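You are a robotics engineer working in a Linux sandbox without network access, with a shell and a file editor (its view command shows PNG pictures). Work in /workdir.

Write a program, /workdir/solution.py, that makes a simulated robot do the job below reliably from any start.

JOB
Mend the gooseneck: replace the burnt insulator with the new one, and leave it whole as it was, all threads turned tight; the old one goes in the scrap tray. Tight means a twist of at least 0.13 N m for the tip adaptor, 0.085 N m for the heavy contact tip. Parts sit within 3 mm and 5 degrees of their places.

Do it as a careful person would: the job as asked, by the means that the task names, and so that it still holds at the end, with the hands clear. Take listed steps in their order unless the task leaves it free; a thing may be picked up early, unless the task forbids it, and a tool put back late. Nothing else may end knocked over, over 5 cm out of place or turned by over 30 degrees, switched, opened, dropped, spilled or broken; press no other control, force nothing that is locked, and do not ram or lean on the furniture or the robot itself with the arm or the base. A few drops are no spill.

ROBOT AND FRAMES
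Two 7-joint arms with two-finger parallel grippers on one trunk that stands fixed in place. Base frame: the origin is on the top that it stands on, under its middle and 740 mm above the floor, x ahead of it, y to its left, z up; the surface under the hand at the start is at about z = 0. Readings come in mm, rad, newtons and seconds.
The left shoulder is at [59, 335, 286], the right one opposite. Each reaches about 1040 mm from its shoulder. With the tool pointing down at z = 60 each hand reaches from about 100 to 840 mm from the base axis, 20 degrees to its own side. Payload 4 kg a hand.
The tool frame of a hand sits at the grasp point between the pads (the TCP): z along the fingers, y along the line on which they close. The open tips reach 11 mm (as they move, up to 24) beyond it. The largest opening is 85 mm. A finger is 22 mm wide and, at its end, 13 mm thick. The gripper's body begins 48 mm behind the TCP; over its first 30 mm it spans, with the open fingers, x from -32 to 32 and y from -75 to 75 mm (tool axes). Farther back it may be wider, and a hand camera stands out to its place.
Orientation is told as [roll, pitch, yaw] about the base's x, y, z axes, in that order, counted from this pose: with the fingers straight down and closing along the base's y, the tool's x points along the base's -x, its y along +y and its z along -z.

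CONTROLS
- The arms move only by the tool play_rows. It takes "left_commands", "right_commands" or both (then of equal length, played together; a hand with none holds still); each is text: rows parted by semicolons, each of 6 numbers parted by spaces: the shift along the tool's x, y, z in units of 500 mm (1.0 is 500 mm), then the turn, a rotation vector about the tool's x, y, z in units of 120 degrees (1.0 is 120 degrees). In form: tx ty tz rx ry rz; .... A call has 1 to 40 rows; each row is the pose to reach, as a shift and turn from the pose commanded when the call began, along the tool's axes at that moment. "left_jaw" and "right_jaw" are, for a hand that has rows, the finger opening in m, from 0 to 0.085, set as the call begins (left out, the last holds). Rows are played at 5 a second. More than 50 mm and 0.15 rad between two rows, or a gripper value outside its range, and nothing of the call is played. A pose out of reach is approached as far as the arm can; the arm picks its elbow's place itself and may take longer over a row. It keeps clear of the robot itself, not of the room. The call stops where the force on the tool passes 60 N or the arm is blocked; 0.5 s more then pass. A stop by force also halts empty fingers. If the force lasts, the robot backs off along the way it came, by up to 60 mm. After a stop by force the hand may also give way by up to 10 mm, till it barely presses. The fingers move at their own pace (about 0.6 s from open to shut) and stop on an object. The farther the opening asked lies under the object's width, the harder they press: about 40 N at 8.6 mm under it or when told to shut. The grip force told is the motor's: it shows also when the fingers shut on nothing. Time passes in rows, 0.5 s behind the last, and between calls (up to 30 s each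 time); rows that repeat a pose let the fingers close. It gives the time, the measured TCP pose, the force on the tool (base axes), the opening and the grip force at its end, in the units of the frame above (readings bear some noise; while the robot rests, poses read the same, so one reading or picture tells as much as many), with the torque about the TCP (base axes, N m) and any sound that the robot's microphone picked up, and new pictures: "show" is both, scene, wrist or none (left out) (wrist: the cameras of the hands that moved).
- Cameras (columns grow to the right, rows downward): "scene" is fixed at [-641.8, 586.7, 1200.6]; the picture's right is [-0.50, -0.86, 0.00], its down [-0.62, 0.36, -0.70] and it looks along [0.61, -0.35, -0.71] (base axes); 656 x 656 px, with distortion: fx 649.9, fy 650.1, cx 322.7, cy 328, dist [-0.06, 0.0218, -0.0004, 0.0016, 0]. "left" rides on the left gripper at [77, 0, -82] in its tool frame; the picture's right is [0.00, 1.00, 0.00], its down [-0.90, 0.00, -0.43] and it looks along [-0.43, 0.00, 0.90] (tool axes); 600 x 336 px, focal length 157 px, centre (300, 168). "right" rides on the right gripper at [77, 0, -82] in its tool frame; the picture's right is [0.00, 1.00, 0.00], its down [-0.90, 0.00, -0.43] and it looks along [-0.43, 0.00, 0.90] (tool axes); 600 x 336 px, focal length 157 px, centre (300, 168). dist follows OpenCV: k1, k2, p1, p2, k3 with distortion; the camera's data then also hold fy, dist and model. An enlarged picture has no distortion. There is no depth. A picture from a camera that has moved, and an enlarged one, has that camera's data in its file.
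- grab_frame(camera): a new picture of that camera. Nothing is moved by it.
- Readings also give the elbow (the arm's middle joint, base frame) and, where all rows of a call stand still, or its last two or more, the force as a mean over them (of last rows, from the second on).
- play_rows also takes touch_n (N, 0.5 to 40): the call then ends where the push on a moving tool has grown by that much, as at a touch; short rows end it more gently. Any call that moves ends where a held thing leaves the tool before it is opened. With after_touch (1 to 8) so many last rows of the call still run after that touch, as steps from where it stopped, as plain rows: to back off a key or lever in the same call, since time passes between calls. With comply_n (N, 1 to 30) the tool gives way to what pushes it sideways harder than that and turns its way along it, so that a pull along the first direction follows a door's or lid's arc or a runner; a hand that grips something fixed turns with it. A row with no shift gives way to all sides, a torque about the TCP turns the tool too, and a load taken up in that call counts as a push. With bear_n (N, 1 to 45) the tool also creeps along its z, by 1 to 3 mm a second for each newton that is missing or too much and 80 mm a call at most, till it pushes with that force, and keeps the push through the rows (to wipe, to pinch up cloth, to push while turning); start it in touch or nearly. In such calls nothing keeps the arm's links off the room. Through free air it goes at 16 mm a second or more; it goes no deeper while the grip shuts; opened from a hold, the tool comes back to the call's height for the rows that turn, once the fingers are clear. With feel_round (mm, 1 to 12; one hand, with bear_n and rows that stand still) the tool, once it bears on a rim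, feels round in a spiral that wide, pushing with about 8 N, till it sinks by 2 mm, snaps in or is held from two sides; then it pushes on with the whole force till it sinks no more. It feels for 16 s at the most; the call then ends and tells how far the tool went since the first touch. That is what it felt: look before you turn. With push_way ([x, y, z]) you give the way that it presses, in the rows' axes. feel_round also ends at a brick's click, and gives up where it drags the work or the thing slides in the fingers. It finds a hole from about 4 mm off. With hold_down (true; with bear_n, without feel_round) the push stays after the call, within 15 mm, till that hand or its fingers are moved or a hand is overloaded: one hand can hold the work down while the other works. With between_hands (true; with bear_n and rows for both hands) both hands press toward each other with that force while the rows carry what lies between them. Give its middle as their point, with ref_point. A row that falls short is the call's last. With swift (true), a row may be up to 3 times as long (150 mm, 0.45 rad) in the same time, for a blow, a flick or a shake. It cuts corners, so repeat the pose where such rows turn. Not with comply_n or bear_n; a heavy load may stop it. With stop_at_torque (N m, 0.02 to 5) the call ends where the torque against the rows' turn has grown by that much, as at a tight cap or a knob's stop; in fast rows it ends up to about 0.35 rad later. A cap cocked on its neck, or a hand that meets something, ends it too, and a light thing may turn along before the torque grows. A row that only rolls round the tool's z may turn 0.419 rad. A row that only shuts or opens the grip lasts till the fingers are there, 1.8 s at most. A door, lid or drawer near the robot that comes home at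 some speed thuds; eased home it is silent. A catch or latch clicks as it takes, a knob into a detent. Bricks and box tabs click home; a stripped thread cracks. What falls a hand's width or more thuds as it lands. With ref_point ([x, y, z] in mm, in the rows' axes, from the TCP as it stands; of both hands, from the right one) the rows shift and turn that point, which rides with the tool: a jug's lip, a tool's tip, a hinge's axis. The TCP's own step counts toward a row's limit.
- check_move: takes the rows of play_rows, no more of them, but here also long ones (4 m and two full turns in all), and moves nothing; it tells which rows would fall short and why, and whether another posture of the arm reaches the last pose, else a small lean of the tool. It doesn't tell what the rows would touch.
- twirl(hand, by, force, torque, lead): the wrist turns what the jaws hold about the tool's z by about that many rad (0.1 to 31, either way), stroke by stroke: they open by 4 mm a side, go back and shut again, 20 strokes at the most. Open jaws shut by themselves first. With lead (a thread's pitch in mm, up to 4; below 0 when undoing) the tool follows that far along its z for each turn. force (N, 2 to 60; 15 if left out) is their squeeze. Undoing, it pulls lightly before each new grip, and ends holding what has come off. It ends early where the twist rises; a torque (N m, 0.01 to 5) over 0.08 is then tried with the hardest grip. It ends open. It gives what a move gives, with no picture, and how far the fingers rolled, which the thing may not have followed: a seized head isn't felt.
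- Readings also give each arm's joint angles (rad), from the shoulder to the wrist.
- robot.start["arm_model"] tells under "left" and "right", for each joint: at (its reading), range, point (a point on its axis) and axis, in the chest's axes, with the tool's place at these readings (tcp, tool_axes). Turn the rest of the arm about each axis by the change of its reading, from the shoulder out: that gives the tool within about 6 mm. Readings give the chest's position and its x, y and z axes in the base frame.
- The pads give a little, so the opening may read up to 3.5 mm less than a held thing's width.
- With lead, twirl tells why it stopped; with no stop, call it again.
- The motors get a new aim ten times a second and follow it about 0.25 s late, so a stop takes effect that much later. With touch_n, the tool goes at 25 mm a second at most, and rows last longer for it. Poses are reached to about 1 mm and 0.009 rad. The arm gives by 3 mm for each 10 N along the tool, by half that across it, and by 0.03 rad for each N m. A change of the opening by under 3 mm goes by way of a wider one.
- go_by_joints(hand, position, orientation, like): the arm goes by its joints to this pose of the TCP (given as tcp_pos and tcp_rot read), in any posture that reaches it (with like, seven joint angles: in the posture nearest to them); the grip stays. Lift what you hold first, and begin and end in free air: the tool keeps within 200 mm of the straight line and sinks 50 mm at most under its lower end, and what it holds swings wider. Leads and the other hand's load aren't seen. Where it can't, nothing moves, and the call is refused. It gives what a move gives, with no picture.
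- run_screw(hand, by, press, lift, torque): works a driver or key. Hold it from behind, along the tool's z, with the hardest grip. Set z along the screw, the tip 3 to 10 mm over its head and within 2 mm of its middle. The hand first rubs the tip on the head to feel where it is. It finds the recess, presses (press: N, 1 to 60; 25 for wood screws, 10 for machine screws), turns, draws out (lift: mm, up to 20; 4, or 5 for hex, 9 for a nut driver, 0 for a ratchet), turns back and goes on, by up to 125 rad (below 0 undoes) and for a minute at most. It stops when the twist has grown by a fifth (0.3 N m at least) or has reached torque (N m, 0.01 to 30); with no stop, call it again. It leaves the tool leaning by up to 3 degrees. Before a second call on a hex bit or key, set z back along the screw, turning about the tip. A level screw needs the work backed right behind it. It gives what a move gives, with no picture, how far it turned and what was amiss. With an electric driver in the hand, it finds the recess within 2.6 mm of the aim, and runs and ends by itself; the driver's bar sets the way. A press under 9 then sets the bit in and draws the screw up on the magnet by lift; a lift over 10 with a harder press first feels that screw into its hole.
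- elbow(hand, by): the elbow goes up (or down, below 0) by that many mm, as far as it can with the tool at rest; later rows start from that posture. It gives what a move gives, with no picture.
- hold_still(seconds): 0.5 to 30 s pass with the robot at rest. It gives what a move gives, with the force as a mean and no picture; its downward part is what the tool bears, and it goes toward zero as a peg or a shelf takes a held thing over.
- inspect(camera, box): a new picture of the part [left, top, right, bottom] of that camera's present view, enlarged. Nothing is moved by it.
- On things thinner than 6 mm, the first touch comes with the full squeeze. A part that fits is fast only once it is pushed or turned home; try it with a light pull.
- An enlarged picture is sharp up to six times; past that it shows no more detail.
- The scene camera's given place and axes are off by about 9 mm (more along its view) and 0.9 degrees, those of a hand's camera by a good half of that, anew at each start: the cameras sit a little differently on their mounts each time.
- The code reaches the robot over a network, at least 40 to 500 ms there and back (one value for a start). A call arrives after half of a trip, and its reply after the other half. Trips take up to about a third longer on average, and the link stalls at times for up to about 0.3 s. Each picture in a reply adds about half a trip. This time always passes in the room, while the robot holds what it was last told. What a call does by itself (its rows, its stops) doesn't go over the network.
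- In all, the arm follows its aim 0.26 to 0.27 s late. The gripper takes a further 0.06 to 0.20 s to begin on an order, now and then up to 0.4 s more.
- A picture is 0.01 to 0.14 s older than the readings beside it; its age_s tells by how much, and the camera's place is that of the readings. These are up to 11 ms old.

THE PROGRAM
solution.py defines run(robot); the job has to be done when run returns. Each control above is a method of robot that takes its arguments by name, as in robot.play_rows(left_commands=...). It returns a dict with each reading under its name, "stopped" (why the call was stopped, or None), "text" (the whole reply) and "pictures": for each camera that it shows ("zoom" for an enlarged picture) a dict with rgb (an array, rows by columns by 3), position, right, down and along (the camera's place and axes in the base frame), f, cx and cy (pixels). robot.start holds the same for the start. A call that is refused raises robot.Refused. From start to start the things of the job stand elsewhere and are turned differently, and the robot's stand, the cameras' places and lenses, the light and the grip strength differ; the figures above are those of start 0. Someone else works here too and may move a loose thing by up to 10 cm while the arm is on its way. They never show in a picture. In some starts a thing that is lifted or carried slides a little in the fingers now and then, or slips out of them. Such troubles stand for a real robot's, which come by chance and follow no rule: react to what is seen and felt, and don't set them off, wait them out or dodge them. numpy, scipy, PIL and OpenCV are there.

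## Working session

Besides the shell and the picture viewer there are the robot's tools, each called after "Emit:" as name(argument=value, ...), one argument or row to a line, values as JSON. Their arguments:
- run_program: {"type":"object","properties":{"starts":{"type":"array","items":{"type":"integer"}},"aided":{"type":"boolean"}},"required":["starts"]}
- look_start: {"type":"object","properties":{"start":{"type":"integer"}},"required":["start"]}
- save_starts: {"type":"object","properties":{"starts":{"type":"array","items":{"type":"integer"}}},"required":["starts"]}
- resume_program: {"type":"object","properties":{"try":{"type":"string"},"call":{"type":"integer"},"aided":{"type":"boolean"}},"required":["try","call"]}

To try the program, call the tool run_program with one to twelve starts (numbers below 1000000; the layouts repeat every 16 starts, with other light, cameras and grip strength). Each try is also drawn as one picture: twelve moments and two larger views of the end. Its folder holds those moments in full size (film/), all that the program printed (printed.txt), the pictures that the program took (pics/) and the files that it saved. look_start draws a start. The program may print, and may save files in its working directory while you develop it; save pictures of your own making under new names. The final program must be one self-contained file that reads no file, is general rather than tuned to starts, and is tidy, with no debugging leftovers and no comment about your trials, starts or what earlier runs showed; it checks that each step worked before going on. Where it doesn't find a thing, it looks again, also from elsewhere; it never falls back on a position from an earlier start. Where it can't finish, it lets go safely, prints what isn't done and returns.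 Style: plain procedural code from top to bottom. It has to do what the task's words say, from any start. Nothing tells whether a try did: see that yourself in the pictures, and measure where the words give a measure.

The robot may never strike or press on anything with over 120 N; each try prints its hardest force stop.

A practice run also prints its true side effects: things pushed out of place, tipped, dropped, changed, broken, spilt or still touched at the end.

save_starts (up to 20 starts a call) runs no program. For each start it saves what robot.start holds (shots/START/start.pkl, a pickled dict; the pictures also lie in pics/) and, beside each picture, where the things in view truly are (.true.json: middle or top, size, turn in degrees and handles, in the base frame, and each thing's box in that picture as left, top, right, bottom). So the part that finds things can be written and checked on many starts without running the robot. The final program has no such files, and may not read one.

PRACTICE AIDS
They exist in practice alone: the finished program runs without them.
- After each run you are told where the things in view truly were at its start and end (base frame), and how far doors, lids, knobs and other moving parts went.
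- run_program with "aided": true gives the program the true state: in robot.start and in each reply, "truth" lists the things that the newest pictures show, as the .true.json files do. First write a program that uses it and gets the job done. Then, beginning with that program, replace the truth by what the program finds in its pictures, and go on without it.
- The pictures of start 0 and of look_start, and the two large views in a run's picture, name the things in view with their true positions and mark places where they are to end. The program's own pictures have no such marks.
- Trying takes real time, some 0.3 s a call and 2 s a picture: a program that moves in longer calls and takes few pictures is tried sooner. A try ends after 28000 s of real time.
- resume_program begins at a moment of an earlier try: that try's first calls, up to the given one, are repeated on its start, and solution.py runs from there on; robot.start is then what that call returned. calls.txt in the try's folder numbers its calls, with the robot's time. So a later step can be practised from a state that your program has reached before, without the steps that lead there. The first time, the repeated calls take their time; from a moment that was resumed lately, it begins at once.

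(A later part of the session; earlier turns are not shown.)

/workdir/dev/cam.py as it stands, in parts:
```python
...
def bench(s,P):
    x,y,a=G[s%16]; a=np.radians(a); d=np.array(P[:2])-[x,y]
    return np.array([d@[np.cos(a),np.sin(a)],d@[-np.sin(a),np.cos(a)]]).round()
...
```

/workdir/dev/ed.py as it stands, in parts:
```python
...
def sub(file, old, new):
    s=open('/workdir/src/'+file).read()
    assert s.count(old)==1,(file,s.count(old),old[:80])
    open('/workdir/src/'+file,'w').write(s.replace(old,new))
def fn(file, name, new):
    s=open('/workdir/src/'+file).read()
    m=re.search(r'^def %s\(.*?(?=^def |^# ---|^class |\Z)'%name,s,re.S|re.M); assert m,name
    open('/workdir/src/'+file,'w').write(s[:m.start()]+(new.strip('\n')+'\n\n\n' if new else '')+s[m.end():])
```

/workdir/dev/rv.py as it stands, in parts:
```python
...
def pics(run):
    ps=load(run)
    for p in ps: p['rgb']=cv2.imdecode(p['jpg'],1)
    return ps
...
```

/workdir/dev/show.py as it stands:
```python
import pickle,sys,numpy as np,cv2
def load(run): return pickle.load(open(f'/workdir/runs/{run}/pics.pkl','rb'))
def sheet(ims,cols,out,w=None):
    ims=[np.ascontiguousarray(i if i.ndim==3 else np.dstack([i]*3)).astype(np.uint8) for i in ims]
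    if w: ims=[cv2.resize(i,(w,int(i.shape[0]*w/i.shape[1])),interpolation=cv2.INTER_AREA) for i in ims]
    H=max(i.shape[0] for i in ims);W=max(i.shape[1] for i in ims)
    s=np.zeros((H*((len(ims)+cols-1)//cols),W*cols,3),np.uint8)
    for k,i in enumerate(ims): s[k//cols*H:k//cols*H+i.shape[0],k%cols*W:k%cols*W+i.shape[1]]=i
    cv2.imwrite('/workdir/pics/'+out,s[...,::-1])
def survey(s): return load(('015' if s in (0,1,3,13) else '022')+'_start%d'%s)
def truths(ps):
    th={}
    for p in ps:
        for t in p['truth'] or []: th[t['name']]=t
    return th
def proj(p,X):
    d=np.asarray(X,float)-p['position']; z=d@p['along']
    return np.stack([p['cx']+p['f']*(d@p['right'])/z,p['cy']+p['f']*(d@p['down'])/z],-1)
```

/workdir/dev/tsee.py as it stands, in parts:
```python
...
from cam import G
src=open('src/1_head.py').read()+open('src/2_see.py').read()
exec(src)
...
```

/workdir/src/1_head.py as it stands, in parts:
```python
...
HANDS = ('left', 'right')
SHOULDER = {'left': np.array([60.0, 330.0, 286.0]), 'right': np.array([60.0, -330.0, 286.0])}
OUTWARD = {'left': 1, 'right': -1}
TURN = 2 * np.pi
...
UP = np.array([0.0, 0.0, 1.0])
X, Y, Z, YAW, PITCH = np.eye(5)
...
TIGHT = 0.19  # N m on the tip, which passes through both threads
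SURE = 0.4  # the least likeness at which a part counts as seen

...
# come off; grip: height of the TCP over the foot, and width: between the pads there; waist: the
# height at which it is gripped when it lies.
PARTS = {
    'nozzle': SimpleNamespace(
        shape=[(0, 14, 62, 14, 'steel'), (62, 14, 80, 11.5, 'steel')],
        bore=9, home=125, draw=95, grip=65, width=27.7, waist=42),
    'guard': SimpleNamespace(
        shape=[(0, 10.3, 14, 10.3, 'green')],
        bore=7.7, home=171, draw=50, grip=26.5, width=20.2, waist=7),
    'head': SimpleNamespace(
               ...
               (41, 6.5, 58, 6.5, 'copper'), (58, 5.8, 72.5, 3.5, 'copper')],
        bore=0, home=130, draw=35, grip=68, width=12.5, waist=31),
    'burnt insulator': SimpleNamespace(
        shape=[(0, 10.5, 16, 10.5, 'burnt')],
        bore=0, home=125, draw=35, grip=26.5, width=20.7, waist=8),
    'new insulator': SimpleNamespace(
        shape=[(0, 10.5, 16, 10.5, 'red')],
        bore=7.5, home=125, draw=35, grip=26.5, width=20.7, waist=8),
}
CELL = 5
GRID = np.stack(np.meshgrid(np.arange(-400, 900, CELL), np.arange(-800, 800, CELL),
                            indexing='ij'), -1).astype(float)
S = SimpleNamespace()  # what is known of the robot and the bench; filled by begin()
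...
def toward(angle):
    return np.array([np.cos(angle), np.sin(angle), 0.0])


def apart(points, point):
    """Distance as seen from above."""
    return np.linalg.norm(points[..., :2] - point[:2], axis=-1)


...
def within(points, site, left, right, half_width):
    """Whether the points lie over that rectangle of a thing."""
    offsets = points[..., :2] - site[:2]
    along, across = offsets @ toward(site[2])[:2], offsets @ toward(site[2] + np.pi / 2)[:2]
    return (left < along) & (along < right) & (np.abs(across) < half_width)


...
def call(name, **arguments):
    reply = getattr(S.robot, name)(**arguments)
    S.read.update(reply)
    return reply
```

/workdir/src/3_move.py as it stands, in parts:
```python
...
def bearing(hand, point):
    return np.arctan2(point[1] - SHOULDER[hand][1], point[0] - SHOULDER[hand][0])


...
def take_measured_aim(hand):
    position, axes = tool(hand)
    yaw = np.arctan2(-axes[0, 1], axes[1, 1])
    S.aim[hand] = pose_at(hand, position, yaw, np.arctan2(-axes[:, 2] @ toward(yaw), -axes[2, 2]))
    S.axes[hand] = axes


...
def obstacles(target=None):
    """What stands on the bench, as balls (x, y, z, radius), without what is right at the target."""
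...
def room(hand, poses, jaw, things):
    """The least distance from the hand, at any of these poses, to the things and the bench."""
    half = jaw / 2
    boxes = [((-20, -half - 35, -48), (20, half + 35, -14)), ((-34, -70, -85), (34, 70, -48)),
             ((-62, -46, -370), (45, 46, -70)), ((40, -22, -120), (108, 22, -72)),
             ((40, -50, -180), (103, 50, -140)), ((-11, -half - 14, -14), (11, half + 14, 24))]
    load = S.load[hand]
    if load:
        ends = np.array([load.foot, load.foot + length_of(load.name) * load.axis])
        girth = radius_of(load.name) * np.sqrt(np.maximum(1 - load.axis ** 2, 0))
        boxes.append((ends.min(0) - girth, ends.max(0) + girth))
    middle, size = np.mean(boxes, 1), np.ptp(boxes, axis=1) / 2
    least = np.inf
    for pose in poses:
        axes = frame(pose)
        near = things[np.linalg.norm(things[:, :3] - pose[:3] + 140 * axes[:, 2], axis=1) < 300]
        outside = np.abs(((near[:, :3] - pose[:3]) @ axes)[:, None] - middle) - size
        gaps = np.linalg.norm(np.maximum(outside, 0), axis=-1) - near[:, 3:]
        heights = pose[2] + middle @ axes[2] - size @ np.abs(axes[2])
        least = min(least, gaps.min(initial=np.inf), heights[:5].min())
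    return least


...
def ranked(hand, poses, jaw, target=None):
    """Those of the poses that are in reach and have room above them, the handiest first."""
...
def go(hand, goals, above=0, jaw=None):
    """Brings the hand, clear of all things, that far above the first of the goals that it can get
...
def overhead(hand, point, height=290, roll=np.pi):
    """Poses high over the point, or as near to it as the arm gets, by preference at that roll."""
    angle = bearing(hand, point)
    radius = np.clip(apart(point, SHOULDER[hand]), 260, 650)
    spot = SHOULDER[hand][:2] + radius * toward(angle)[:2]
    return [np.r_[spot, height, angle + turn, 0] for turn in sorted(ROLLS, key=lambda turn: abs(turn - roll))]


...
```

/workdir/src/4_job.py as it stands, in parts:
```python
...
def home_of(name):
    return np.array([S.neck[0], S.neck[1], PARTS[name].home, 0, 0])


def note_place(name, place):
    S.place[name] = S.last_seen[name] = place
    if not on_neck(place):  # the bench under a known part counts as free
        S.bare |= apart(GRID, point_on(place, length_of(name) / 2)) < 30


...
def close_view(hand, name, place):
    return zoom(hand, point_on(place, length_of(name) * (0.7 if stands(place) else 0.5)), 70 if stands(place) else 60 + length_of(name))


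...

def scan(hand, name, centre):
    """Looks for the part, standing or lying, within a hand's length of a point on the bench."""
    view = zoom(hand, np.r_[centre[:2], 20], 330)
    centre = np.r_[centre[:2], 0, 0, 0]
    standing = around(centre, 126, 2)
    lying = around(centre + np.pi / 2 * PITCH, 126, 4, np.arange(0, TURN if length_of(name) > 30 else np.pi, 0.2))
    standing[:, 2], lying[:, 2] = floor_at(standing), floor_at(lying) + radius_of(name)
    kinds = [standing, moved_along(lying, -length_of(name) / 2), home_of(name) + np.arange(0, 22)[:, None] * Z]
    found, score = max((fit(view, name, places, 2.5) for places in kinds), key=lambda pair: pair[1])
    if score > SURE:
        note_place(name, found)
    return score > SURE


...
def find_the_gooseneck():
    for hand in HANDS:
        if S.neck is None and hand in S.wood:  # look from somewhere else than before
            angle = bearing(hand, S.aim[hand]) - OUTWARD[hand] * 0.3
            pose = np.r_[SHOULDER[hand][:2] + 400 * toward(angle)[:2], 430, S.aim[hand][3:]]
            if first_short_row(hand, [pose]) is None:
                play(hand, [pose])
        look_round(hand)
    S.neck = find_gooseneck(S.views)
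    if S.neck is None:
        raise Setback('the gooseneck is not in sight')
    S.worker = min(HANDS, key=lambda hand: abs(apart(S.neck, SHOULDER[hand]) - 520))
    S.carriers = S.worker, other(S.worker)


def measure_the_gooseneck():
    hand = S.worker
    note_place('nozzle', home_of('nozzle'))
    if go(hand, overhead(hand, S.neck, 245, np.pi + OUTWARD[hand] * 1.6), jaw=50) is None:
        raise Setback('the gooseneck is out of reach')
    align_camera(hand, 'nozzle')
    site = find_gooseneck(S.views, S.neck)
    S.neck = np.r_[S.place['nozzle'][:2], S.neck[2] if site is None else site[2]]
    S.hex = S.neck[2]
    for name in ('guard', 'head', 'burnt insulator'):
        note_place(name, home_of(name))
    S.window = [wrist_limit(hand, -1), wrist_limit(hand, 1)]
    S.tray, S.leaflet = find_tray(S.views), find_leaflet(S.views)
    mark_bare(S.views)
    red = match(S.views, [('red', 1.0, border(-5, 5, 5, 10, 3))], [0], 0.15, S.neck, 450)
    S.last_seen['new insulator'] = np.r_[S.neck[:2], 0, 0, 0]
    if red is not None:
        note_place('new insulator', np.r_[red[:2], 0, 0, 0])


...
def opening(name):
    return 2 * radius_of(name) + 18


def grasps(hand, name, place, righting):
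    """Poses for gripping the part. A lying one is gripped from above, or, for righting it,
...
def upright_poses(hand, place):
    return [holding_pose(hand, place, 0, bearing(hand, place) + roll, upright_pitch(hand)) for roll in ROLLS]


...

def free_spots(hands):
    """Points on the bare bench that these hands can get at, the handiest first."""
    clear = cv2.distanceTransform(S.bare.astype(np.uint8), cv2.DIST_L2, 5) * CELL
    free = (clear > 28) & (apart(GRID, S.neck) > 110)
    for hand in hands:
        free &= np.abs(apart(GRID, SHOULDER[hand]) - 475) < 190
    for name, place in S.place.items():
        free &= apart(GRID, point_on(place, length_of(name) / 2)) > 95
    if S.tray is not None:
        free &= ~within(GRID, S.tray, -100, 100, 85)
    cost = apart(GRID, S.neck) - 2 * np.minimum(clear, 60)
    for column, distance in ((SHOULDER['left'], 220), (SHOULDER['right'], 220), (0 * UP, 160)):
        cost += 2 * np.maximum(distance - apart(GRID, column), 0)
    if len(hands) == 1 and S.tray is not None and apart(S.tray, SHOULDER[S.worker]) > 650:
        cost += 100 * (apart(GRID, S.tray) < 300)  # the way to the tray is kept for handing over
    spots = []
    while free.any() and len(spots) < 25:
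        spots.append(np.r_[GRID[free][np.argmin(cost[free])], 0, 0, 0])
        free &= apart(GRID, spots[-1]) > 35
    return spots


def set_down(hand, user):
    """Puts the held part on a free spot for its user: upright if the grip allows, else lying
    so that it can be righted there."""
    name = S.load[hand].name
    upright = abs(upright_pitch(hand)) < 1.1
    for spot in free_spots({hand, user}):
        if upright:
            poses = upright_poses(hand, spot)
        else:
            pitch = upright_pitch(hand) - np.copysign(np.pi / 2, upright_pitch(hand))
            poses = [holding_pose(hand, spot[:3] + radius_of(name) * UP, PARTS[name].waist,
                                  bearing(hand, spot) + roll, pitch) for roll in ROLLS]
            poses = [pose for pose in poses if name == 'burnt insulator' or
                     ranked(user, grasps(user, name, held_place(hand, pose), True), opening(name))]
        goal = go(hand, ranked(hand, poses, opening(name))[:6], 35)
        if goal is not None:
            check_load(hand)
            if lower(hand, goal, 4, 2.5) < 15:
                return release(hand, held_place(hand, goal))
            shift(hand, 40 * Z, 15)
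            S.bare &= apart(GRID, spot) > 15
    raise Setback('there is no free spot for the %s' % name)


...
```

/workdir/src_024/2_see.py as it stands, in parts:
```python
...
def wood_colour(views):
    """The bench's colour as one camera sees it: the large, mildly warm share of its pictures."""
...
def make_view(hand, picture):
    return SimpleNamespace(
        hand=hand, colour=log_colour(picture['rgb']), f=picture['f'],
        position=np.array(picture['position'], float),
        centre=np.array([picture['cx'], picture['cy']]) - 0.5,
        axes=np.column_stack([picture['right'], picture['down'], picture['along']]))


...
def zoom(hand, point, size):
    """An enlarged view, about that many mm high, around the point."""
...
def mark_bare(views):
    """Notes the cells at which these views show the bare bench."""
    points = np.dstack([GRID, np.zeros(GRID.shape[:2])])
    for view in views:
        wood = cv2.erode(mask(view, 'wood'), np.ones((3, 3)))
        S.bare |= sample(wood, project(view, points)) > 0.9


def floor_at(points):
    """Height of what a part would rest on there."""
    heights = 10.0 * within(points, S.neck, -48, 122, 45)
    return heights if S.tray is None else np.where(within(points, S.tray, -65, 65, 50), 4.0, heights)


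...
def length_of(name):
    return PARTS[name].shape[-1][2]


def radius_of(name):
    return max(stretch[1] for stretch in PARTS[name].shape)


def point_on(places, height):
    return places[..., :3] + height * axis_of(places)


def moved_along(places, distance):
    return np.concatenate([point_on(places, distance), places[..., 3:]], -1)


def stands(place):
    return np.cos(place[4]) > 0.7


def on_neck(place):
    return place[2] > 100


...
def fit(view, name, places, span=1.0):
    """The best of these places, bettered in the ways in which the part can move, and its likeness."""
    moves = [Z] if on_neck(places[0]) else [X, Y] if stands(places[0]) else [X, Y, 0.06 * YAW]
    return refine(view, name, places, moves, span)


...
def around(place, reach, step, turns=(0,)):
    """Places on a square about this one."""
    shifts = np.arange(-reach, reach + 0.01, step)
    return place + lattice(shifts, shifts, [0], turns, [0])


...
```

```bash
cd /workdir; dev/lg 025_start8 | awk '/put_on new/{p=1} p' | head -n 32; for r in 3 4 8 14; do echo == $r; grep -E "wrist_limit" runs/025_start$r/log.txt | tr '\n' ' '; echo; grep -oE " e-?[0-9]+" runs/025_start$r/log.txt | tr -d 'e\n'; echo; grep -c "\. check" runs/025_start$r/log.txt; done
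```

```text
 293.2 #170  > put_on new insulator
 293.2 #170   > grab new insulator left True
 301.0 #172    = go left [1] 55 39.0 -> [  24.71 -109.54   28.29    3.24   -0.3 ]
 301.0 #173    = refine _ new insulator _ [2] 1.0 -> 0.96 mid [  18.  -105.5    8. ] [0. 0.] T([17.0, -106.0, 8.0] tilt 0 yaw 128.0 @173)
 306.4 #175    = go left [4] 55 39.0 -> [  22.57 -106.71   28.29    2.88   -0.3 ]
 306.4 #176    = refine _ new insulator _ [2] 1.0 -> 0.96 mid [  18.25 -105.75    8.  ] [0. 0.] T([17.0, -106.0, 8.0] tilt 0 yaw 128.0 @176)
 312.3 #179    = lower left [  22.82 -106.96   28.29    2.88   -0.3 ] 0 4 -> 0.2
 315.1 #181   > set_down left left
 321.2 #183    = go left [1] 35 -> [  18.43 -121.54   28.8     3.93   -0.3 ]
 326.4 #185    = lower left [  18.43 -121.54   28.8     3.93   -0.3 ] 4 2.5 -> -0.0
 326.4 #185    > release left [  15.   -125.      0.     -0.97    0.  ]
 329.2 #188     = refine _ new insulator _ [2] 1.0 -> 0.96 mid [  15.   -126.75    8.  ] [-0.97  0.  ] T([14.0, -128.0, 8.0] tilt 0 yaw -172.0 @188)
 329.2 #188   > grab new insulator left True
 334.4 #190    = go left [1] 55 39.0 -> [  18.33 -123.39   28.29    3.93   -0.3 ]
 334.4 #191    = refine _ new insulator _ [2] 1.0 -> 0.96 mid [  14.75 -126.75    8.  ] [-0.97  0.  ] T([14.0, -128.0, 8.0] tilt 0 yaw -172.0 @191)
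 340.3 #194    = lower left [  18.08 -123.4    28.29    3.93   -0.3 ] 0 4 -> -1.0
 343.3 #196   > set_down left left
 347.9 #198    = go left [1] 35 -> [  18.54 -121.44   27.4     3.93   -0.3 ]
 353.0 #200    = lower left [  18.54 -121.44   27.4     3.93   -0.3 ] 4 2.5 -> -0.0
 353.0 #200    > release left [  15.   -125.      0.      3.03    0.  ]
 355.9 #203     = refine _ new insulator _ [2] 1.0 -> 0.96 mid [  14.   -127.25    8.  ] [3.03 0.  ] T([13.0, -128.0, 8.0] tilt 0 yaw -173.0 @203)
 355.9 #203   > grab new insulator left True
 360.9 #205    = go left [1] 55 39.0 -> [  17.34 -123.9    28.29    3.93   -0.3 ]
 360.9 #206    = refine _ new insulator _ [2] 1.0 -> 0.97 mid [  13.75 -127.      8.  ] [3.03 0.  ] T([13.0, -128.0, 8.0] tilt 0 yaw -173.0 @206)
 366.8 #209    = lower left [  17.09 -123.65   28.29    3.93   -0.3 ] 0 4 -> 0.1
 369.8 #211   > set_down left left
 374.5 #213    = go left [1] 35 -> [  18.61 -121.36   28.6     3.93   -0.3 ]
 379.6 #215    = lower left [  18.61 -121.36   28.6     3.93   -0.3 ] 4 2.5 -> -0.1
 379.6 #215    > release left [  15.   -125.      0.     -0.34    0.  ]
 382.4 #218     = refine _ new insulator _ [2] 1.0 -> 0.96 mid [  14.5  -125.75    8.  ] [-0.34  0.  ] T([14.0, -127.0, 8.0] tilt 0 yaw -173.0 @218)
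 382.4 #218   > grab new insulator left True
 387.6 #220    = go left [1] 55 39.0 -> [  17.83 -122.4    28.29    3.93   -0.3 ]
== 3
  68.5 #44   = wrist_limit right -1 -> 20.0   68.5 #47   = wrist_limit right 1 -> 341.0 
 75 36 20 4 -31 -76 8 4 -45 -22 -17 -2 -30 -4 -23 -18 -18 -17 -24 -23 -14 118 113 117 119 105 39 33 34 31 38 38 34 52 55 53 53 53 32 -15 -12 -17 -17 -11 -6 -4 -3 -8 -8 -9 -12 -8 -14 -10 -11 -11 59 57 57 -12 -12 56 55 56 -12 -12 52 56 56 -15 -15 54 54 54 -16 -17 55 51 51 -15 -15 53 49 45 121 120 119 122 119 54 39 36 39 43 43 41 37 40 37 37 42 32 34 37 27 27 31 33 32 27 27 34 37 37 38 39 39 40 32 31 34 39 38 33 61 61 65 58 59 65 41 41 45 48 48 38 40 40 45 45 45 36 36 36 36 34 34 34 34 34 34 34 34 34 128 128 132 131 131 134 138 135 136 140 139 140 137 140 135 140 140 138 138 141 141 141 138 139 139 144 144 144 139 141 138 138 137 140 137 138 136 136 138 139 140 137 140 138 130 138 138 132 137 138 135 140 139 130 135 134 133 134 131 133 134 130 130 113 30 40 41 44 41 41 43 26 28 30 32 31 27 41 36 41 45 45 40 92 89 112 136 137 140 115 43 42 -7
0
== 4
  68.1 #44   = wrist_limit left -1 -> 129.0   68.1 #47   = wrist_limit left 1 -> 341.0 
 -17 28 76 -4 -1 1 -1 -17 48 17 16 29 -3 40 21 23 23 23 21 25 20 19 17 16 16 13 13 13 13 14 14 12 -55 -53 -53 -54 -55 -31 -22 -21 -24 -24 -19 -8 -8 -9 -14 -14 -14 -15 -15 -15 -15 -15 -15 49 49 46 -27 -27 51 51 51 -27 -27 48 48 47 -30 -31 47 49 48 -31 -31 49 47 49 -32 -33 42 39 37 -5 -5 -18 -18 -5 -7 -3 -3 -9 -6 -3 -6 -7 -1 -1 -3 15 12 12 15 13 15 -5 -2 -12 -11 -11 -13 -5 -5 -5 -19 -18 -9 -9 -9 -9 -7 -5 -6 -8 -5 -5 -7 -75 -1 -4 -76 -3 -7 -74 -2 -2 -76 0 0 -73 1 0 -73 0 4 -3 -6 -9 -9 -12 -13 -19 -20 -12 -100 -102 -101 -99 -100 -103 -54 -20 -22 -26 -23 -23 -24 -26 -26 -24 -27 -26 -28 -17 -20 -18 -19 -19 -16 -19 7
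9
== 8
  60.2 #44   = wrist_limit left -1 -> 214.0   60.2 #47   = wrist_limit left 1 -> 341.0 
 4 32 70 -4 1 8 -9 -2 46 34 27 55 1 57 35 29 29 33 30 30 29 33 35 33 33 35 31 31 32 28 33 27 56 56 54 52 55 37 19 17 18 20 29 38 38 35 25 25 27 28 27 26 31 26 26 71 70 70 -3 -3 67 69 69 -7 -6 70 70 67 -5 -5 65 65 65 -9 -10 63 62 64 -9 -9 61 61 61 -16 -12 59 59 59 -12 -12 61 61 61 -17 -14 59 60 59 -16 -16 56 56 56 51 52 53 53 49 28 28 27 31 32 30 -7 -6 -23 -23 -10 -34 -38 -38 -37 -43 -45 -42 -33 -35 -44 -45 -28 -29 -29 -31 -47 -47 -31 -33 -30 -43 -43 -26 -25 -25 -25 -48 -48 -30 -33 -33 -43 -43 -25 -26 -25 -26 -41 -42 -32 -25 -27 -39 -39 -19 -21 -5 -24 -24 -22 -42 -43 -28 -25 -26 -40 -40 -17 -18 -18 -15 -37 -37 -22 -20 -19 -34 -37 -13 -12 -12 -14 -34 -34 -17 -19 -18 -33 -31 -10 -8 -10 -10 -28 -28 -14 -16 -13 -28 -28 -2 -6 7 -3 -3 -7 -28 -28 -13 -10 -14 -28 -27 -4 -4 -4 -4 -27 -27 -10 -14 -11 -27 -27 -4 -3 -3 0 -27 -22 -7 -8 -7 -22 -22 1 -1 -2 -2 -24 -24 -8 -5 -5 -22 -22 0 3 16 0 0 3 -19 -21 -3 -5 -5 -22 -23 1 0 0 0 -21 -20 -3 -2 -3 -17 -17 4 5 2 1 -19 -19 -3 -2 0 -18 -18 5 4 4 5 -18 -18 -1 0 0 -16 -16 5 9 17 5 4 4 -19 -19 0 -4 0 -16 -17 8 5 3 7 -18 -18 -3 0 4 -13 -15 10 9 12 11 -11 -11 2 5 4 -9 -9 15 17 16 21 -5 -7 10 11 12 -4 -4 20 20 31 20 20 21 -4 -4 16 16 16 -2 -2 22 21 23 26 0 0 19 19 18 0 2 28 24 27 26 0 0 18 18 21 2 3 27 26 26 25 0 0 20 24 24 6 4 27 30 36 28 28 31 3 5 24 25 25 10 10 32 33 33 32 9 10 24 24 27 11 11 32 35 34 35 10 10 25 26 34 12 12 34 38 38 37 11 12 31 33 35 20 20 39 37 47 4 9
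1
== 14
  61.0 #43   = wrist_limit left -1 -> 129.0   61.0 #46   = wrist_limit left 1 -> 341.0 
 -47 -2 47 -7 -1 9 -3 0 15 18 25 2 41 23 22 22 23 27 26 19 36 33 34 34 33 18 18 19 22 22 17 24 26 27 27 28 13 -19 -19 -22 -22 -12 -6 -7 -7 -15 -15 -16 -13 -15 -15 -12 -12 -12 50 50 47 -27 -27 52 51 51 -27 -27 47 47 47 -30 -30 48 49 50 -31 -32 48 49 47 -30 -29 46 43 38 49 53 49 50 49 24 22 28 31 31 25 1 0 5 5 6 12 12 14 11 11 12 -75 -75 -77 -77 -76 -46 -17 -18 -16 -17 -18 -17 -14 -17 -15 -16 -16 -18 -23 -23 -26 -24 -22 -23 -15 -15 -15 -15 -15 -14 -13 -13 -15 36 36 -45 36 36 -41 32 33 -41 34 34 -42 37 36 -45 37 37 -43 33 33 30 28 26 26 25 19 19 18 14 18 11 4 2 5 3 3 5 2 6 6 6 2 8 8 7 9 8 9 4 1 3 6 6 2 -30 10
13
```

```bash
cd /workdir && cat > /tmp/v3.py <<'E'
__name__='x'
exec(open('/workdir/dev/rv.py').read())
ims=[]
for run in '024_start0 024_start1 023_start2 025_start3 025_start4 025_start8'.split():
    ps=pics(run); neck=ps[-1]['neck']
    S.bare=np.zeros(GRID.shape[:2],bool)
    S.mount={h:np.zeros(6) for h in HANDS}; S.wood={p['hand']:p['wood'] for p in ps if p['wood'] is not None}
    views=[make_view(p['hand'],p) for p in ps if p['f']<160][:9]
    mark_bare(views)
    d=(GRID[S.bare]-neck[:2])@toward(neck[2]+np.pi/2)[:2]
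    print(run,np.percentile(d,[0.5,90,95,99,99.9]).round())
    im=np.dstack([S.bare*200]*3).astype(np.uint8)
    im[np.abs((GRID-neck[:2])@toward(neck[2]+np.pi/2)[:2]-520)<4]=(255,0,0)
    for c,col in ((neck,(0,255,0)),(SHOULDER['left'],(0,0,255)),(SHOULDER['right'],(0,0,255)),(0*UP,(255,0,255))): im[apart(GRID,c)<15]=col
    ims.append(cv2.resize(im[::-1,::-1],None,fx=2,fy=2,interpolation=0))
sheet(ims,3,'v.png',w=560)
E
python3 /tmp/v3.py
```

```text
Traceback (most recent call last):
  File "/tmp/v3.py", line 9, in <module>
    mark_bare(views)
    ~~~~~~~~~^^^^^^^
  File "<string>", line 269, in mark_bare
  File "<string>", line 178, in mask
KeyError: 'left'
```

View /workdir/pics/v.png

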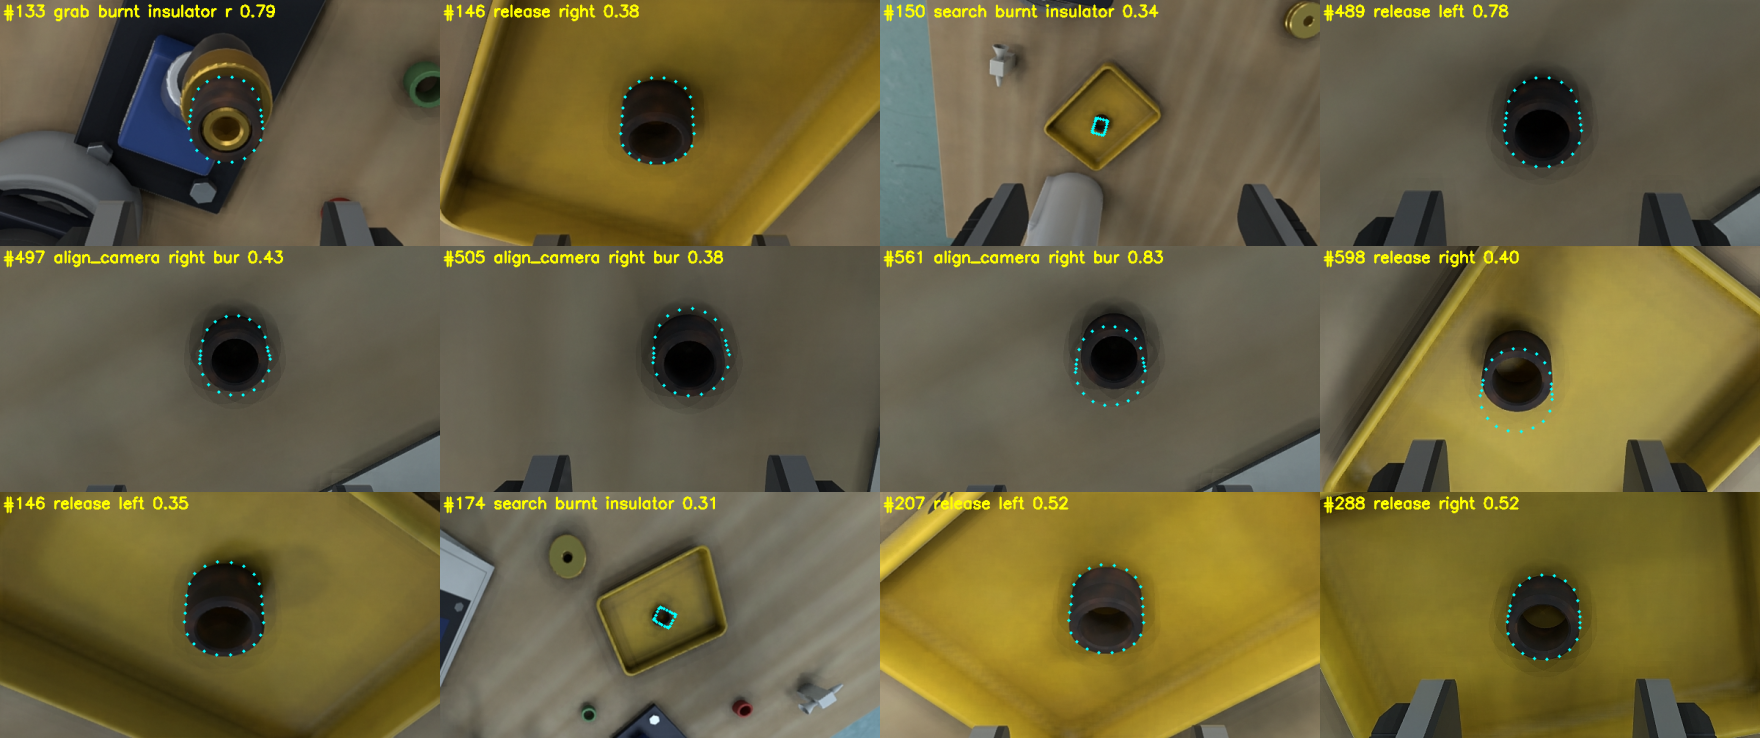

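```bash
cd /workdir && python3 - <<'E'
s=open('/tmp/v3.py').read()
s=s.replace("    mark_bare(views)","    S.wood={h:wood_colour([v for v in views[:6] if v.hand==h]) for h in HANDS}\n    mark_bare(views)")
open('/tmp/v3.py','w').write(s)
E
python3 /tmp/v3.py
```

```text
024_start0 [-186.  473.  504.  530.  543.]
024_start1 [-197.  422.  465.  499.  508.]
023_start2 [-186.  437.  475.  507.  521.]
025_start3 [-183.  456.  488.  516.  526.]
025_start4 [-182.  458.  493.  521.  530.]
025_start8 [-186.  430.  468.  500.  508.]
```

View /workdir/pics/v.png

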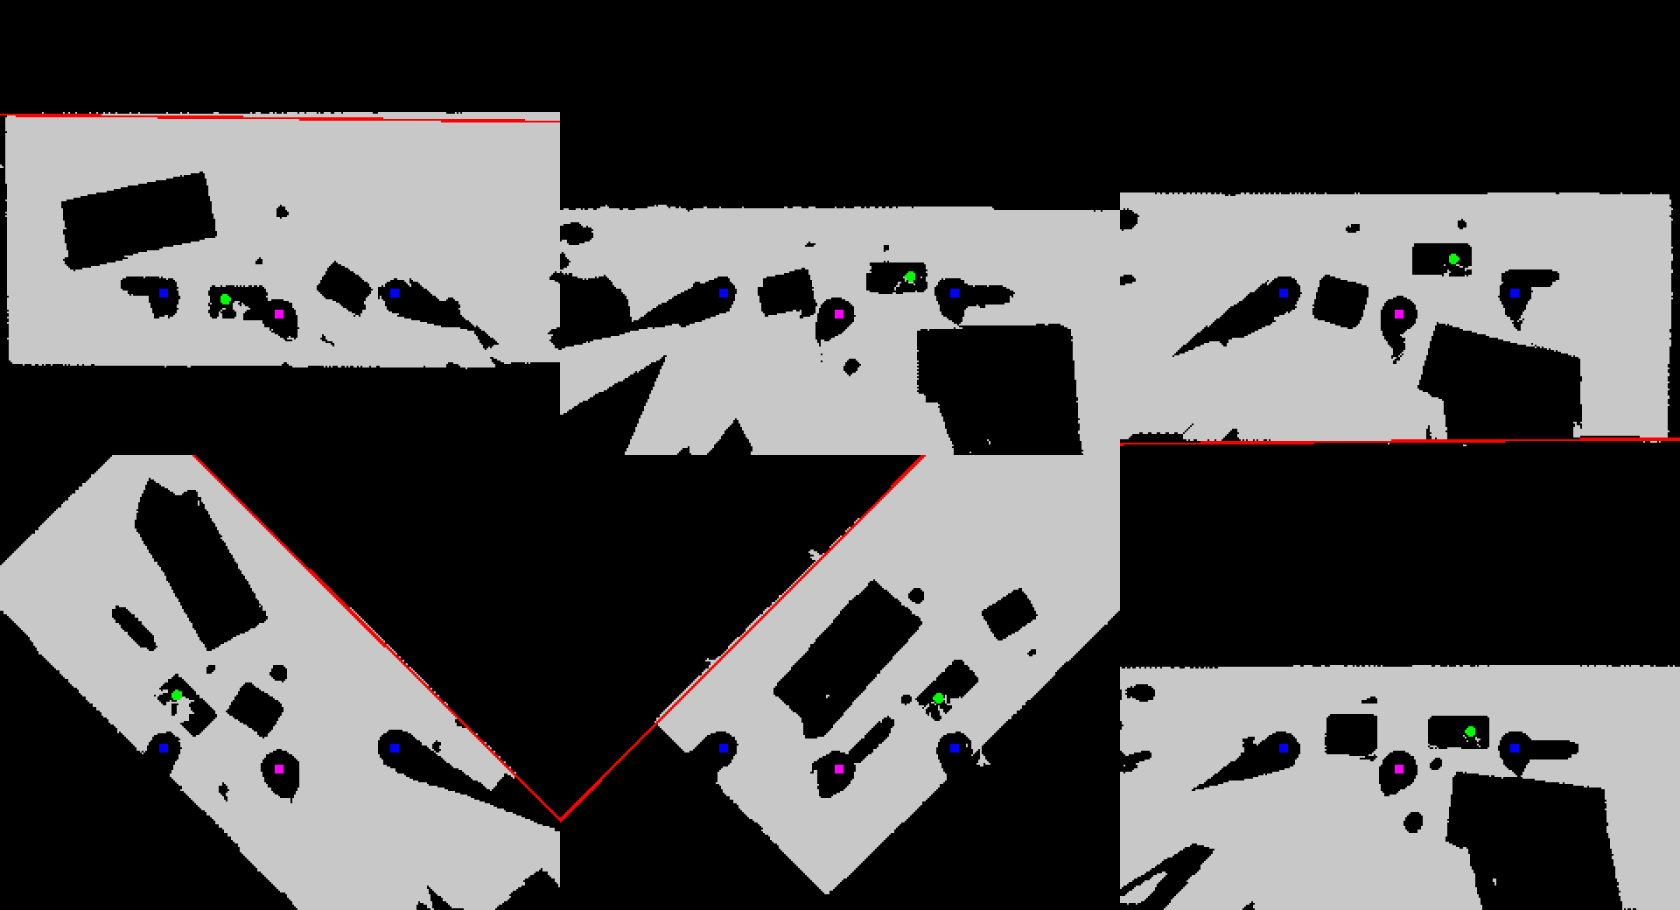

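```bash
cd /workdir && python3 - <<'E'
exec(open('dev/ed.py').read())
sub('3_move.py','''"""The least distance from the hand, at any of these poses, to the things and the bench."""''','''"""The least distance from the hand, at any of these poses, to the things, bench and wall."""''')
sub('3_move.py',"""        heights = pose[2] + middle @ axes[2] - size @ np.abs(axes[2])
        least = min(least, gaps.min(initial=np.inf), heights[:5].min())
""","""        least = min(least, gaps.min(initial=np.inf))
        for normal, offset in ((UP, 0), S.wall):
            gaps = pose[:3] @ normal - offset + middle @ (normal @ axes) - size @ np.abs(normal @ axes)
            least = min(least, gaps[:5].min())  # the fingertips may come down to the bench
""")
fn('3_move.py','rest','''
def parking_pose(hand, turn, radius):
    angle = bearing(hand, S.neck) + OUTWARD[hand] * turn
    return np.r_[SHOULDER[hand][:2] + radius * toward(angle)[:2], 440, angle + np.pi, 0]


def rest(hand):
    """Draws the arm back out of the other one's way. The helper, whose base may be close to the
    gooseneck, goes on to lean away from it."""
    if S.aim[hand][2] < 320:
        inward = SHOULDER[hand] + 420 * toward(bearing(hand, S.aim[hand]))
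        go(hand, overhead(hand, inward, 360))
    poses = [parking_pose(hand, 1.5, 230), parking_pose(hand, 2.7, 420)]
    if hand == S.worker or room(hand, poses, 85, obstacles()) < 30:
        poses = [parking_pose(hand, 0, 230)]
    for pose in poses:
        call('go_by_joints', hand=hand, position=pose[:3].tolist(),
             orientation=[0, 0, (pose[3] + np.pi) % TURN - np.pi],
             like=[OUTWARD[hand] * (np.pi - pose[3]), 0, 0, 1.4, 0, 1.76, 0])
    take_measured_aim(hand)
    S.resting[hand] = True
''')
sub('2_see.py',"""def floor_at(points):""",'''def find_wall():
    """The plane (normal, offset) at which the bare bench ends behind the gooseneck."""
    forward = toward(S.neck[2] - np.pi / 2)
    depths = GRID[S.bare] @ forward[:2]
    return forward, np.percentile(depths, 1) + 15


def floor_at(points):''')
sub('4_job.py',"""    S.worker = min(HANDS""","""    mark_bare(S.views)
    S.wall = find_wall()
    S.worker = min(HANDS""")
sub('4_job.py',"""    mark_bare(S.views)
    red = match""","""    mark_bare(S.views)
    S.wall = find_wall()
    red = match""")
fn('4_job.py','confirm','''
def postures(name, centre, reach, step):
    """Places at which the part could stand round a point, and those at which it could lie."""
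    centre = np.r_[centre[:2], 0, 0, 0]
    headings = np.arange(0, np.pi if is_ring(name) else TURN, 0.2)
    standing, lying = around(centre, reach, step), around(centre + np.pi / 2 * PITCH, reach, 2 * step, headings)
    standing[:, 2], lying[:, 2] = floor_at(standing), floor_at(lying) + radius_of(name)
    return [standing, moved_along(lying, -length_of(name) / 2)]


def spot_part(view, name, kinds, span):
    """Notes the part's place if it is seen at a place of one of these kinds. Tells whether it is."""
    found, score = max((fit(view, name, places, span) for places in kinds), key=lambda pair: pair[1])
    if score < (SURE if on_neck(found) else PARTS[name].sure):
        return False
    found[2] = max(found[2], PARTS[name].home * on_neck(found))
    note_place(name, found)
    return True


def confirm(hand, name):
    """Looks closely where the part is taken to be, and notes its place, or that it isn't there."""
    place = S.place.pop(name)
    if on_neck(place):
        kinds = [home_of(name) + np.arange(-2, 22)[:, None] * Z]
    elif is_ring(name):
        kinds = postures(name, point_on(place, length_of(name) / 2), 12, 1.5)
    else:
        kinds = [around(place, 12, 1.5, [0] if stands(place) else [-0.2, -0.1, 0, 0.1, 0.2])]
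    return spot_part(close_view(hand, name, place), name, kinds, 1.0)
''')
fn('4_job.py','scan','''
def scan(hand, name, centre):
    """Looks for the part on the gooseneck and within a hand's length of a point on the bench."""
    kinds = postures(name, centre, 126, 2) + [home_of(name) + np.arange(0, 22)[:, None] * Z]
    return spot_part(zoom(hand, np.r_[centre[:2], 20], 330), name, kinds, 2.5)
''')
sub('2_see.py',"""def point_on(places""","""def is_ring(name):
    return length_of(name) < 2 * radius_of(name)


def point_on(places""")
sub('1_head.py',"width=27.7, waist=42)","width=27.7, waist=42, sure=0.42)")
sub('1_head.py',"width=20.2, waist=7)","width=20.2, waist=7, sure=0.5)")
sub('1_head.py',"width=12.5, waist=31)","width=12.5, waist=31, sure=0.4)")
sub('1_head.py',"""        bore=0, home=125, draw=35, grip=26.5, width=20.7, waist=8),""","""        bore=0, home=125, draw=35, grip=26.5, width=20.7, waist=8, sure=0.5),""")
sub('1_head.py',"""        bore=7.5, home=125, draw=35, grip=26.5, width=20.7, waist=8),""","""        bore=7.5, home=125, draw=35, grip=26.5, width=20.7, waist=8, sure=0.5),""")
sub('1_head.py',"# height at which it is gripped when it lies.","# height at which it is gripped when it lies; sure: the least likeness at which it counts as seen\n# on the bench.")
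sub('1_head.py',"# the least likeness at which a part counts as seen","# the least likeness at which a part counts as seen on the gooseneck")
fn('4_job.py','free_spots','''
def free_spots(hands, old_place):
    """Points on the bare bench that these hands can get at, the handiest first."""
    clear = cv2.distanceTransform(S.bare.astype(np.uint8), cv2.DIST_L2, 5) * CELL
    free = (clear > 28) & (apart(GRID, S.neck) > 110) & (apart(GRID, old_place) > 50)
    for hand in hands:
        free &= np.abs(apart(GRID, SHOULDER[hand]) - 475) < 190
    for name, place in S.place.items():
        free &= apart(GRID, point_on(place, length_of(name) / 2)) > 95
    if S.tray is not None:
        free &= ~within(GRID, S.tray, -100, 100, 85)
    cost = apart(GRID, S.neck) - 2 * np.minimum(clear, 60)
    for column, distance in ((SHOULDER['left'], 220), (SHOULDER['right'], 220), (0 * UP, 170)):
        cost += 4 * np.maximum(distance - apart(GRID, column), 0)
    if len(hands) == 1 and S.tray is not None and apart(S.tray, SHOULDER[S.worker]) > 650:
        cost += 100 * (apart(GRID, S.tray) < 300)  # the way to the tray is kept for handing over
    spots = []
    while free.any() and len(spots) < 25:
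        spots.append(np.r_[GRID[free][np.argmin(cost[free])], 0, 0, 0])
        free &= apart(GRID, spots[-1]) > 35
    return spots
''')
sub('4_job.py',"""    for spot in free_spots({hand, user}):
        if upright:
            poses = upright_poses(hand, spot)
""","""    for spot in free_spots({hand, user}, S.last_seen[name]):
        if upright:
            straight = [pose for pose in grasps(user, name, spot, False) if pose[4] == 0]
            poses = upright_poses(hand, spot) if ranked(user, straight, opening(name)) else []
""")
E
grep -n "sure\|SURE" src/*.py | cut -c1-140; ./mk.sh dev
```

```text
src/1_head.py:32:SURE = 0.4  # the least likeness at which a part counts as seen on the gooseneck
src/1_head.py:51:# height at which it is gripped when it lies; sure: the least likeness at which it counts as seen
src/1_head.py:56:        bore=9, home=125, draw=95, grip=65, width=27.7, waist=42, sure=0.42),
src/1_head.py:59:        bore=7.7, home=171, draw=50, grip=26.5, width=20.2, waist=7, sure=0.5),
src/1_head.py:63:        bore=0, home=130, draw=35, grip=68, width=12.5, waist=31, sure=0.4),
src/1_head.py:66:        bore=0, home=125, draw=35, grip=26.5, width=20.7, waist=8, sure=0.5),
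src/1_head.py:69:        bore=7.5, home=125, draw=35, grip=26.5, width=20.7, waist=8, sure=0.5),
src/3_move.py:9:    """Measured place and axes of the TCP."""
src/3_move.py:23:def take_measured_aim(hand):
src/3_move.py:67:            take_measured_aim(hand)
src/3_move.py:261:    take_measured_aim(hand)
src/4_job.py:37:    if score < (SURE if on_neck(found) else PARTS[name].sure):
src/4_job.py:87:        if score > SURE:
src/4_job.py:129:def measure_the_gooseneck():
src/4_job.py:561:        take_measured_aim(hand)
src/4_job.py:567:             ('measure the gooseneck', measure_the_gooseneck),
```

Emit:
run_program(
  starts=[0,1,5,6,7,8,9,10],
  aided=true,
)

```text
start 0: the program ran to its end; ended at 496 s after 286 calls; force stops 0; side effects: none; picture: runs/026_start0/film.png
truly, at the start (base frame, mm): insulator middle [153.0, 58.0, 8.0], turned -95.0 degrees; push-on nozzle middle [42.0, 155.0, 165.0], turned -90.0 degrees; scrap top [82.0, -179.0, 4.0], turned -124.0 degrees; leaflet middle [272.0, 398.0, 133.0], turned -78.0 degrees
truly, at the end (base frame, mm): spatter guard middle [42.0, 155.0, 178.0], turned -153.0 degrees; heavy contact tip middle [42.0, 155.0, 182.0], turned -61.0 degrees; push-on nozzle middle [42.0, 155.0, 165.0], turned -123.0 degrees; burnt insulator middle [85.0, -191.0, 12.0], turned -177.0 degrees; scrap top [82.0, -179.0, 4.0], turned -124.0 degrees; inlet guide middle [-48.0, -125.0, 20.0], turned -92.0 degrees; scrap tray middle [82.0, -179.0, 13.0], turned -124.0 degrees
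Setback: the burnt insulator is not in the tray
The gooseneck is mended.

start 1: the program ran to its end; ended at 604 s after 346 calls; force stops 0; side effects: none; picture: runs/026_start1/film.png
truly, at the start (base frame, mm): insulator middle [190.0, -135.0, 8.0], turned 34.0 degrees; push-on nozzle middle [108.0, -205.0, 165.0], turned 90.0 degrees; scrap top [72.0, 135.0, 4.0], turned 103.0 degrees; inlet guide middle [198.0, 75.0, 20.0], turned 88.0 degrees
truly, at the end (base frame, mm): gas diffuser middle [108.0, -205.0, 162.0], turned 82.0 degrees; spatter guard middle [108.0, -205.0, 178.0], turned 90.0 degrees; heavy contact tip middle [108.0, -205.0, 182.0], turned 62.0 degrees; push-on nozzle middle [108.0, -205.0, 165.0], turned 90.0 degrees; burnt insulator middle [72.0, 136.0, 12.0], turned 28.0 degrees; scrap top [72.0, 135.0, 4.0], turned 103.0 degrees; scrap tray middle [72.0, 135.0, 13.0], turned 103.0 degrees; inlet guide middle [198.0, 75.0, 20.0], turned 88.0 degrees
The gooseneck is mended.

start 5: the program ran to its end; ended at 465 s after 259 calls; force stops 0; side effects: none; picture: runs/026_start5/film.png
truly, at the start (base frame, mm): insulator middle [306.0, -204.0, 8.0], turned -3.0 degrees; heavy contact tip middle [203.0, -285.0, 182.0], turned -45.0 degrees; push-on nozzle middle [203.0, -285.0, 165.0], turned -45.0 degrees; scrap top [518.0, -395.0, 4.0], turned -16.0 degrees; leaflet middle [371.0, 20.0, 133.0], turned -40.0 degrees; inlet guide middle [337.0, -547.0, 20.0], turned -47.0 degrees; scrap tray middle [518.0, -395.0, 13.0], turned -16.0 degrees; grooved drive roll middle [493.0, -221.0, 10.0], turned -51.0 degrees
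truly, at the end (base frame, mm): insulator middle [203.0, -285.0, 133.0], turned -33.0 degrees; gas diffuser middle [203.0, -285.0, 163.0], turned -9.0 degrees; spatter guard middle [289.0, -112.0, 7.0], turned 168.0 degrees; tip adaptor middle [203.0, -285.0, 151.0], turned -9.0 degrees; heavy contact tip middle [203.0, -285.0, 184.0], turned -7.0 degrees; push-on nozzle middle [208.0, -160.0, 40.0], turned -47.0 degrees; burnt insulator middle [514.0, -409.0, 12.0], turned 7.0 degrees; scrap top [518.0, -395.0, 4.0], turned -16.0 degrees; leaflet middle [371.0, 20.0, 133.0], turned -40.0 degrees
Setback: the contact tip is not between the fingers
Setback: the contact tip is not between the fingers
Setback: the contact tip is not between the fingers
Setback: the contact tip is not between the fingers
Setback: the contact tip is not between the fingers
Setback: the contact tip is not between the fingers
Setback: the contact tip is not between the fingers
Not done: turn the threads tight; put on the spatter guard; push on the nozzle.

start 6: the program ran to its end; ended at 670 s after 351 calls; force stops 0; side effects: none; picture: runs/026_start6/film.png
truly, at the start (base frame, mm): insulator middle [28.0, -184.0, 8.0], turned -139.0 degrees; push-on nozzle middle [108.0, -205.0, 165.0], turned 90.0 degrees; scrap top [86.0, 143.0, 4.0], turned 86.0 degrees
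truly, at the end (base frame, mm): spatter guard middle [107.0, -205.0, 178.0], turned -179.0 degrees; heavy contact tip middle [108.0, -205.0, 182.0], turned 37.0 degrees; push-on nozzle middle [108.0, -205.0, 165.0], turned 91.0 degrees; burnt insulator middle [83.0, 146.0, 12.0], turned 53.0 degrees; scrap top [86.0, 143.0, 4.0], turned 86.0 degrees; inlet guide middle [198.0, 75.0, 20.0], turned 88.0 degrees; scrap tray middle [86.0, 143.0, 13.0], turned 86.0 degrees
The gooseneck is mended.

start 7: the program ran to its end; ended at 439 s after 249 calls; force stops 0; side effects: none; picture: runs/026_start7/film.png
truly, at the start (base frame, mm): insulator middle [226.0, -198.0, 8.0], turned 55.0 degrees; heavy contact tip middle [203.0, -285.0, 182.0], turned -45.0 degrees; push-on nozzle middle [203.0, -285.0, 165.0], turned -45.0 degrees; scrap top [420.0, -362.0, 4.0], turned -15.0 degrees; leaflet middle [306.0, 50.0, 133.0], turned -39.0 degrees; grooved drive roll middle [493.0, -221.0, 10.0], turned -51.0 degrees; inlet guide middle [337.0, -547.0, 20.0], turned -47.0 degrees; scrap tray middle [420.0, -362.0, 13.0], turned -15.0 degrees
truly, at the end (base frame, mm): insulator middle [203.0, -285.0, 133.0], turned 110.0 degrees; gas diffuser middle [203.0, -285.0, 166.0], turned 141.0 degrees; spatter guard middle [308.0, -245.0, 7.0], turned -55.0 degrees; tip adaptor middle [203.0, -285.0, 154.0], turned 141.0 degrees; heavy contact tip middle [203.0, -285.0, 186.0], turned 143.0 degrees; push-on nozzle middle [190.0, -105.0, 40.0], turned -41.0 degrees; burnt insulator middle [425.0, -365.0, 12.0], turned -51.0 degrees; scrap top [420.0, -362.0, 4.0], turned -15.0 degrees; leaflet middle [306.0, 50.0, 133.0], turned -39.0 degrees
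Setback: the contact tip is not between the fingers
Setback: the contact tip is not between the fingers
Setback: the contact tip is not between the fingers
Setback: the contact tip is not between the fingers
Setback: the contact tip is not between the fingers
Setback: the contact tip is not between the fingers
Setback: the contact tip is not between the fingers
Not done: turn the threads tight; put on the spatter guard; push on the nozzle.

start 8: the program ran to its end; ended at 562 s after 300 calls; force stops 0; side effects: none; picture: runs/026_start8/film.png
truly, at the start (base frame, mm): insulator middle [17.0, -106.0, 8.0], turned 128.0 degrees; heavy contact tip middle [108.0, -205.0, 182.0], turned 90.0 degrees; push-on nozzle middle [108.0, -205.0, 165.0], turned 90.0 degrees; scrap top [106.0, 129.0, 4.0], turned 88.0 degrees
truly, at the end (base frame, mm): insulator middle [108.0, -205.0, 133.0], turned 138.0 degrees; spatter guard middle [108.0, -206.0, 178.0], turned 118.0 degrees; heavy contact tip middle [108.0, -205.0, 182.0], turned 101.0 degrees; push-on nozzle middle [108.0, -205.0, 165.0], turned 90.0 degrees; burnt insulator middle [106.0, 130.0, 12.0], turned 58.0 degrees; scrap top [106.0, 129.0, 4.0], turned 88.0 degrees; inlet guide middle [198.0, 75.0, 20.0], turned 88.0 degrees; scrap tray middle [106.0, 129.0, 13.0], turned 88.0 degrees
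The gooseneck is mended.

start 9: the program ran to its end; ended at 497 s after 260 calls; force stops 0; side effects: none; picture: runs/026_start9/film.png
truly, at the start (base frame, mm): insulator middle [64.0, -121.0, 8.0], turned -170.0 degrees; push-on nozzle middle [158.0, -155.0, 165.0], turned 90.0 degrees; scrap top [96.0, 177.0, 4.0], turned 56.0 degrees; inlet guide middle [248.0, 125.0, 20.0], turned 88.0 degrees
truly, at the end (base frame, mm): spatter guard middle [158.0, -155.0, 178.0], turned 119.0 degrees; heavy contact tip middle [158.0, -155.0, 182.0], turned 64.0 degrees; push-on nozzle middle [158.0, -155.0, 165.0], turned 89.0 degrees; burnt insulator middle [94.0, 177.0, 12.0], turned 49.0 degrees; scrap top [96.0, 177.0, 4.0], turned 56.0 degrees; scrap tray middle [96.0, 177.0, 13.0], turned 56.0 degrees; inlet guide middle [248.0, 125.0, 20.0], turned 88.0 degrees
The gooseneck is mended.

start 10: the program ran to its end; ended at 493 s after 310 calls; force stops 0; side effects: none; picture: runs/026_start10/film.png
truly, at the start (base frame, mm): insulator middle [31.0, 159.0, 8.0], turned -153.0 degrees; heavy contact tip middle [210.0, 292.0, 182.0], turned -135.0 degrees; push-on nozzle middle [210.0, 292.0, 165.0], turned -135.0 degrees; scrap top [142.0, 45.0, 4.0], turned -135.0 degrees; leaflet middle [555.0, 228.0, 133.0], turned -142.0 degrees; grooved drive roll middle [274.0, 2.0, 10.0], turned -141.0 degrees; scrap tray middle [142.0, 45.0, 13.0], turned -135.0 degrees
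truly, at the end (base frame, mm): spatter guard middle [210.0, 293.0, 178.0], turned -131.0 degrees; heavy contact tip middle [210.0, 292.0, 182.0], turned -161.0 degrees; push-on nozzle middle [210.0, 292.0, 165.0], turned -97.0 degrees; burnt insulator middle [138.0, 44.0, 12.0], turned -135.0 degrees; scrap top [142.0, 45.0, 4.0], turned -135.0 degrees
Setback: the hand does not get over the gooseneck
The gooseneck is mended.
```

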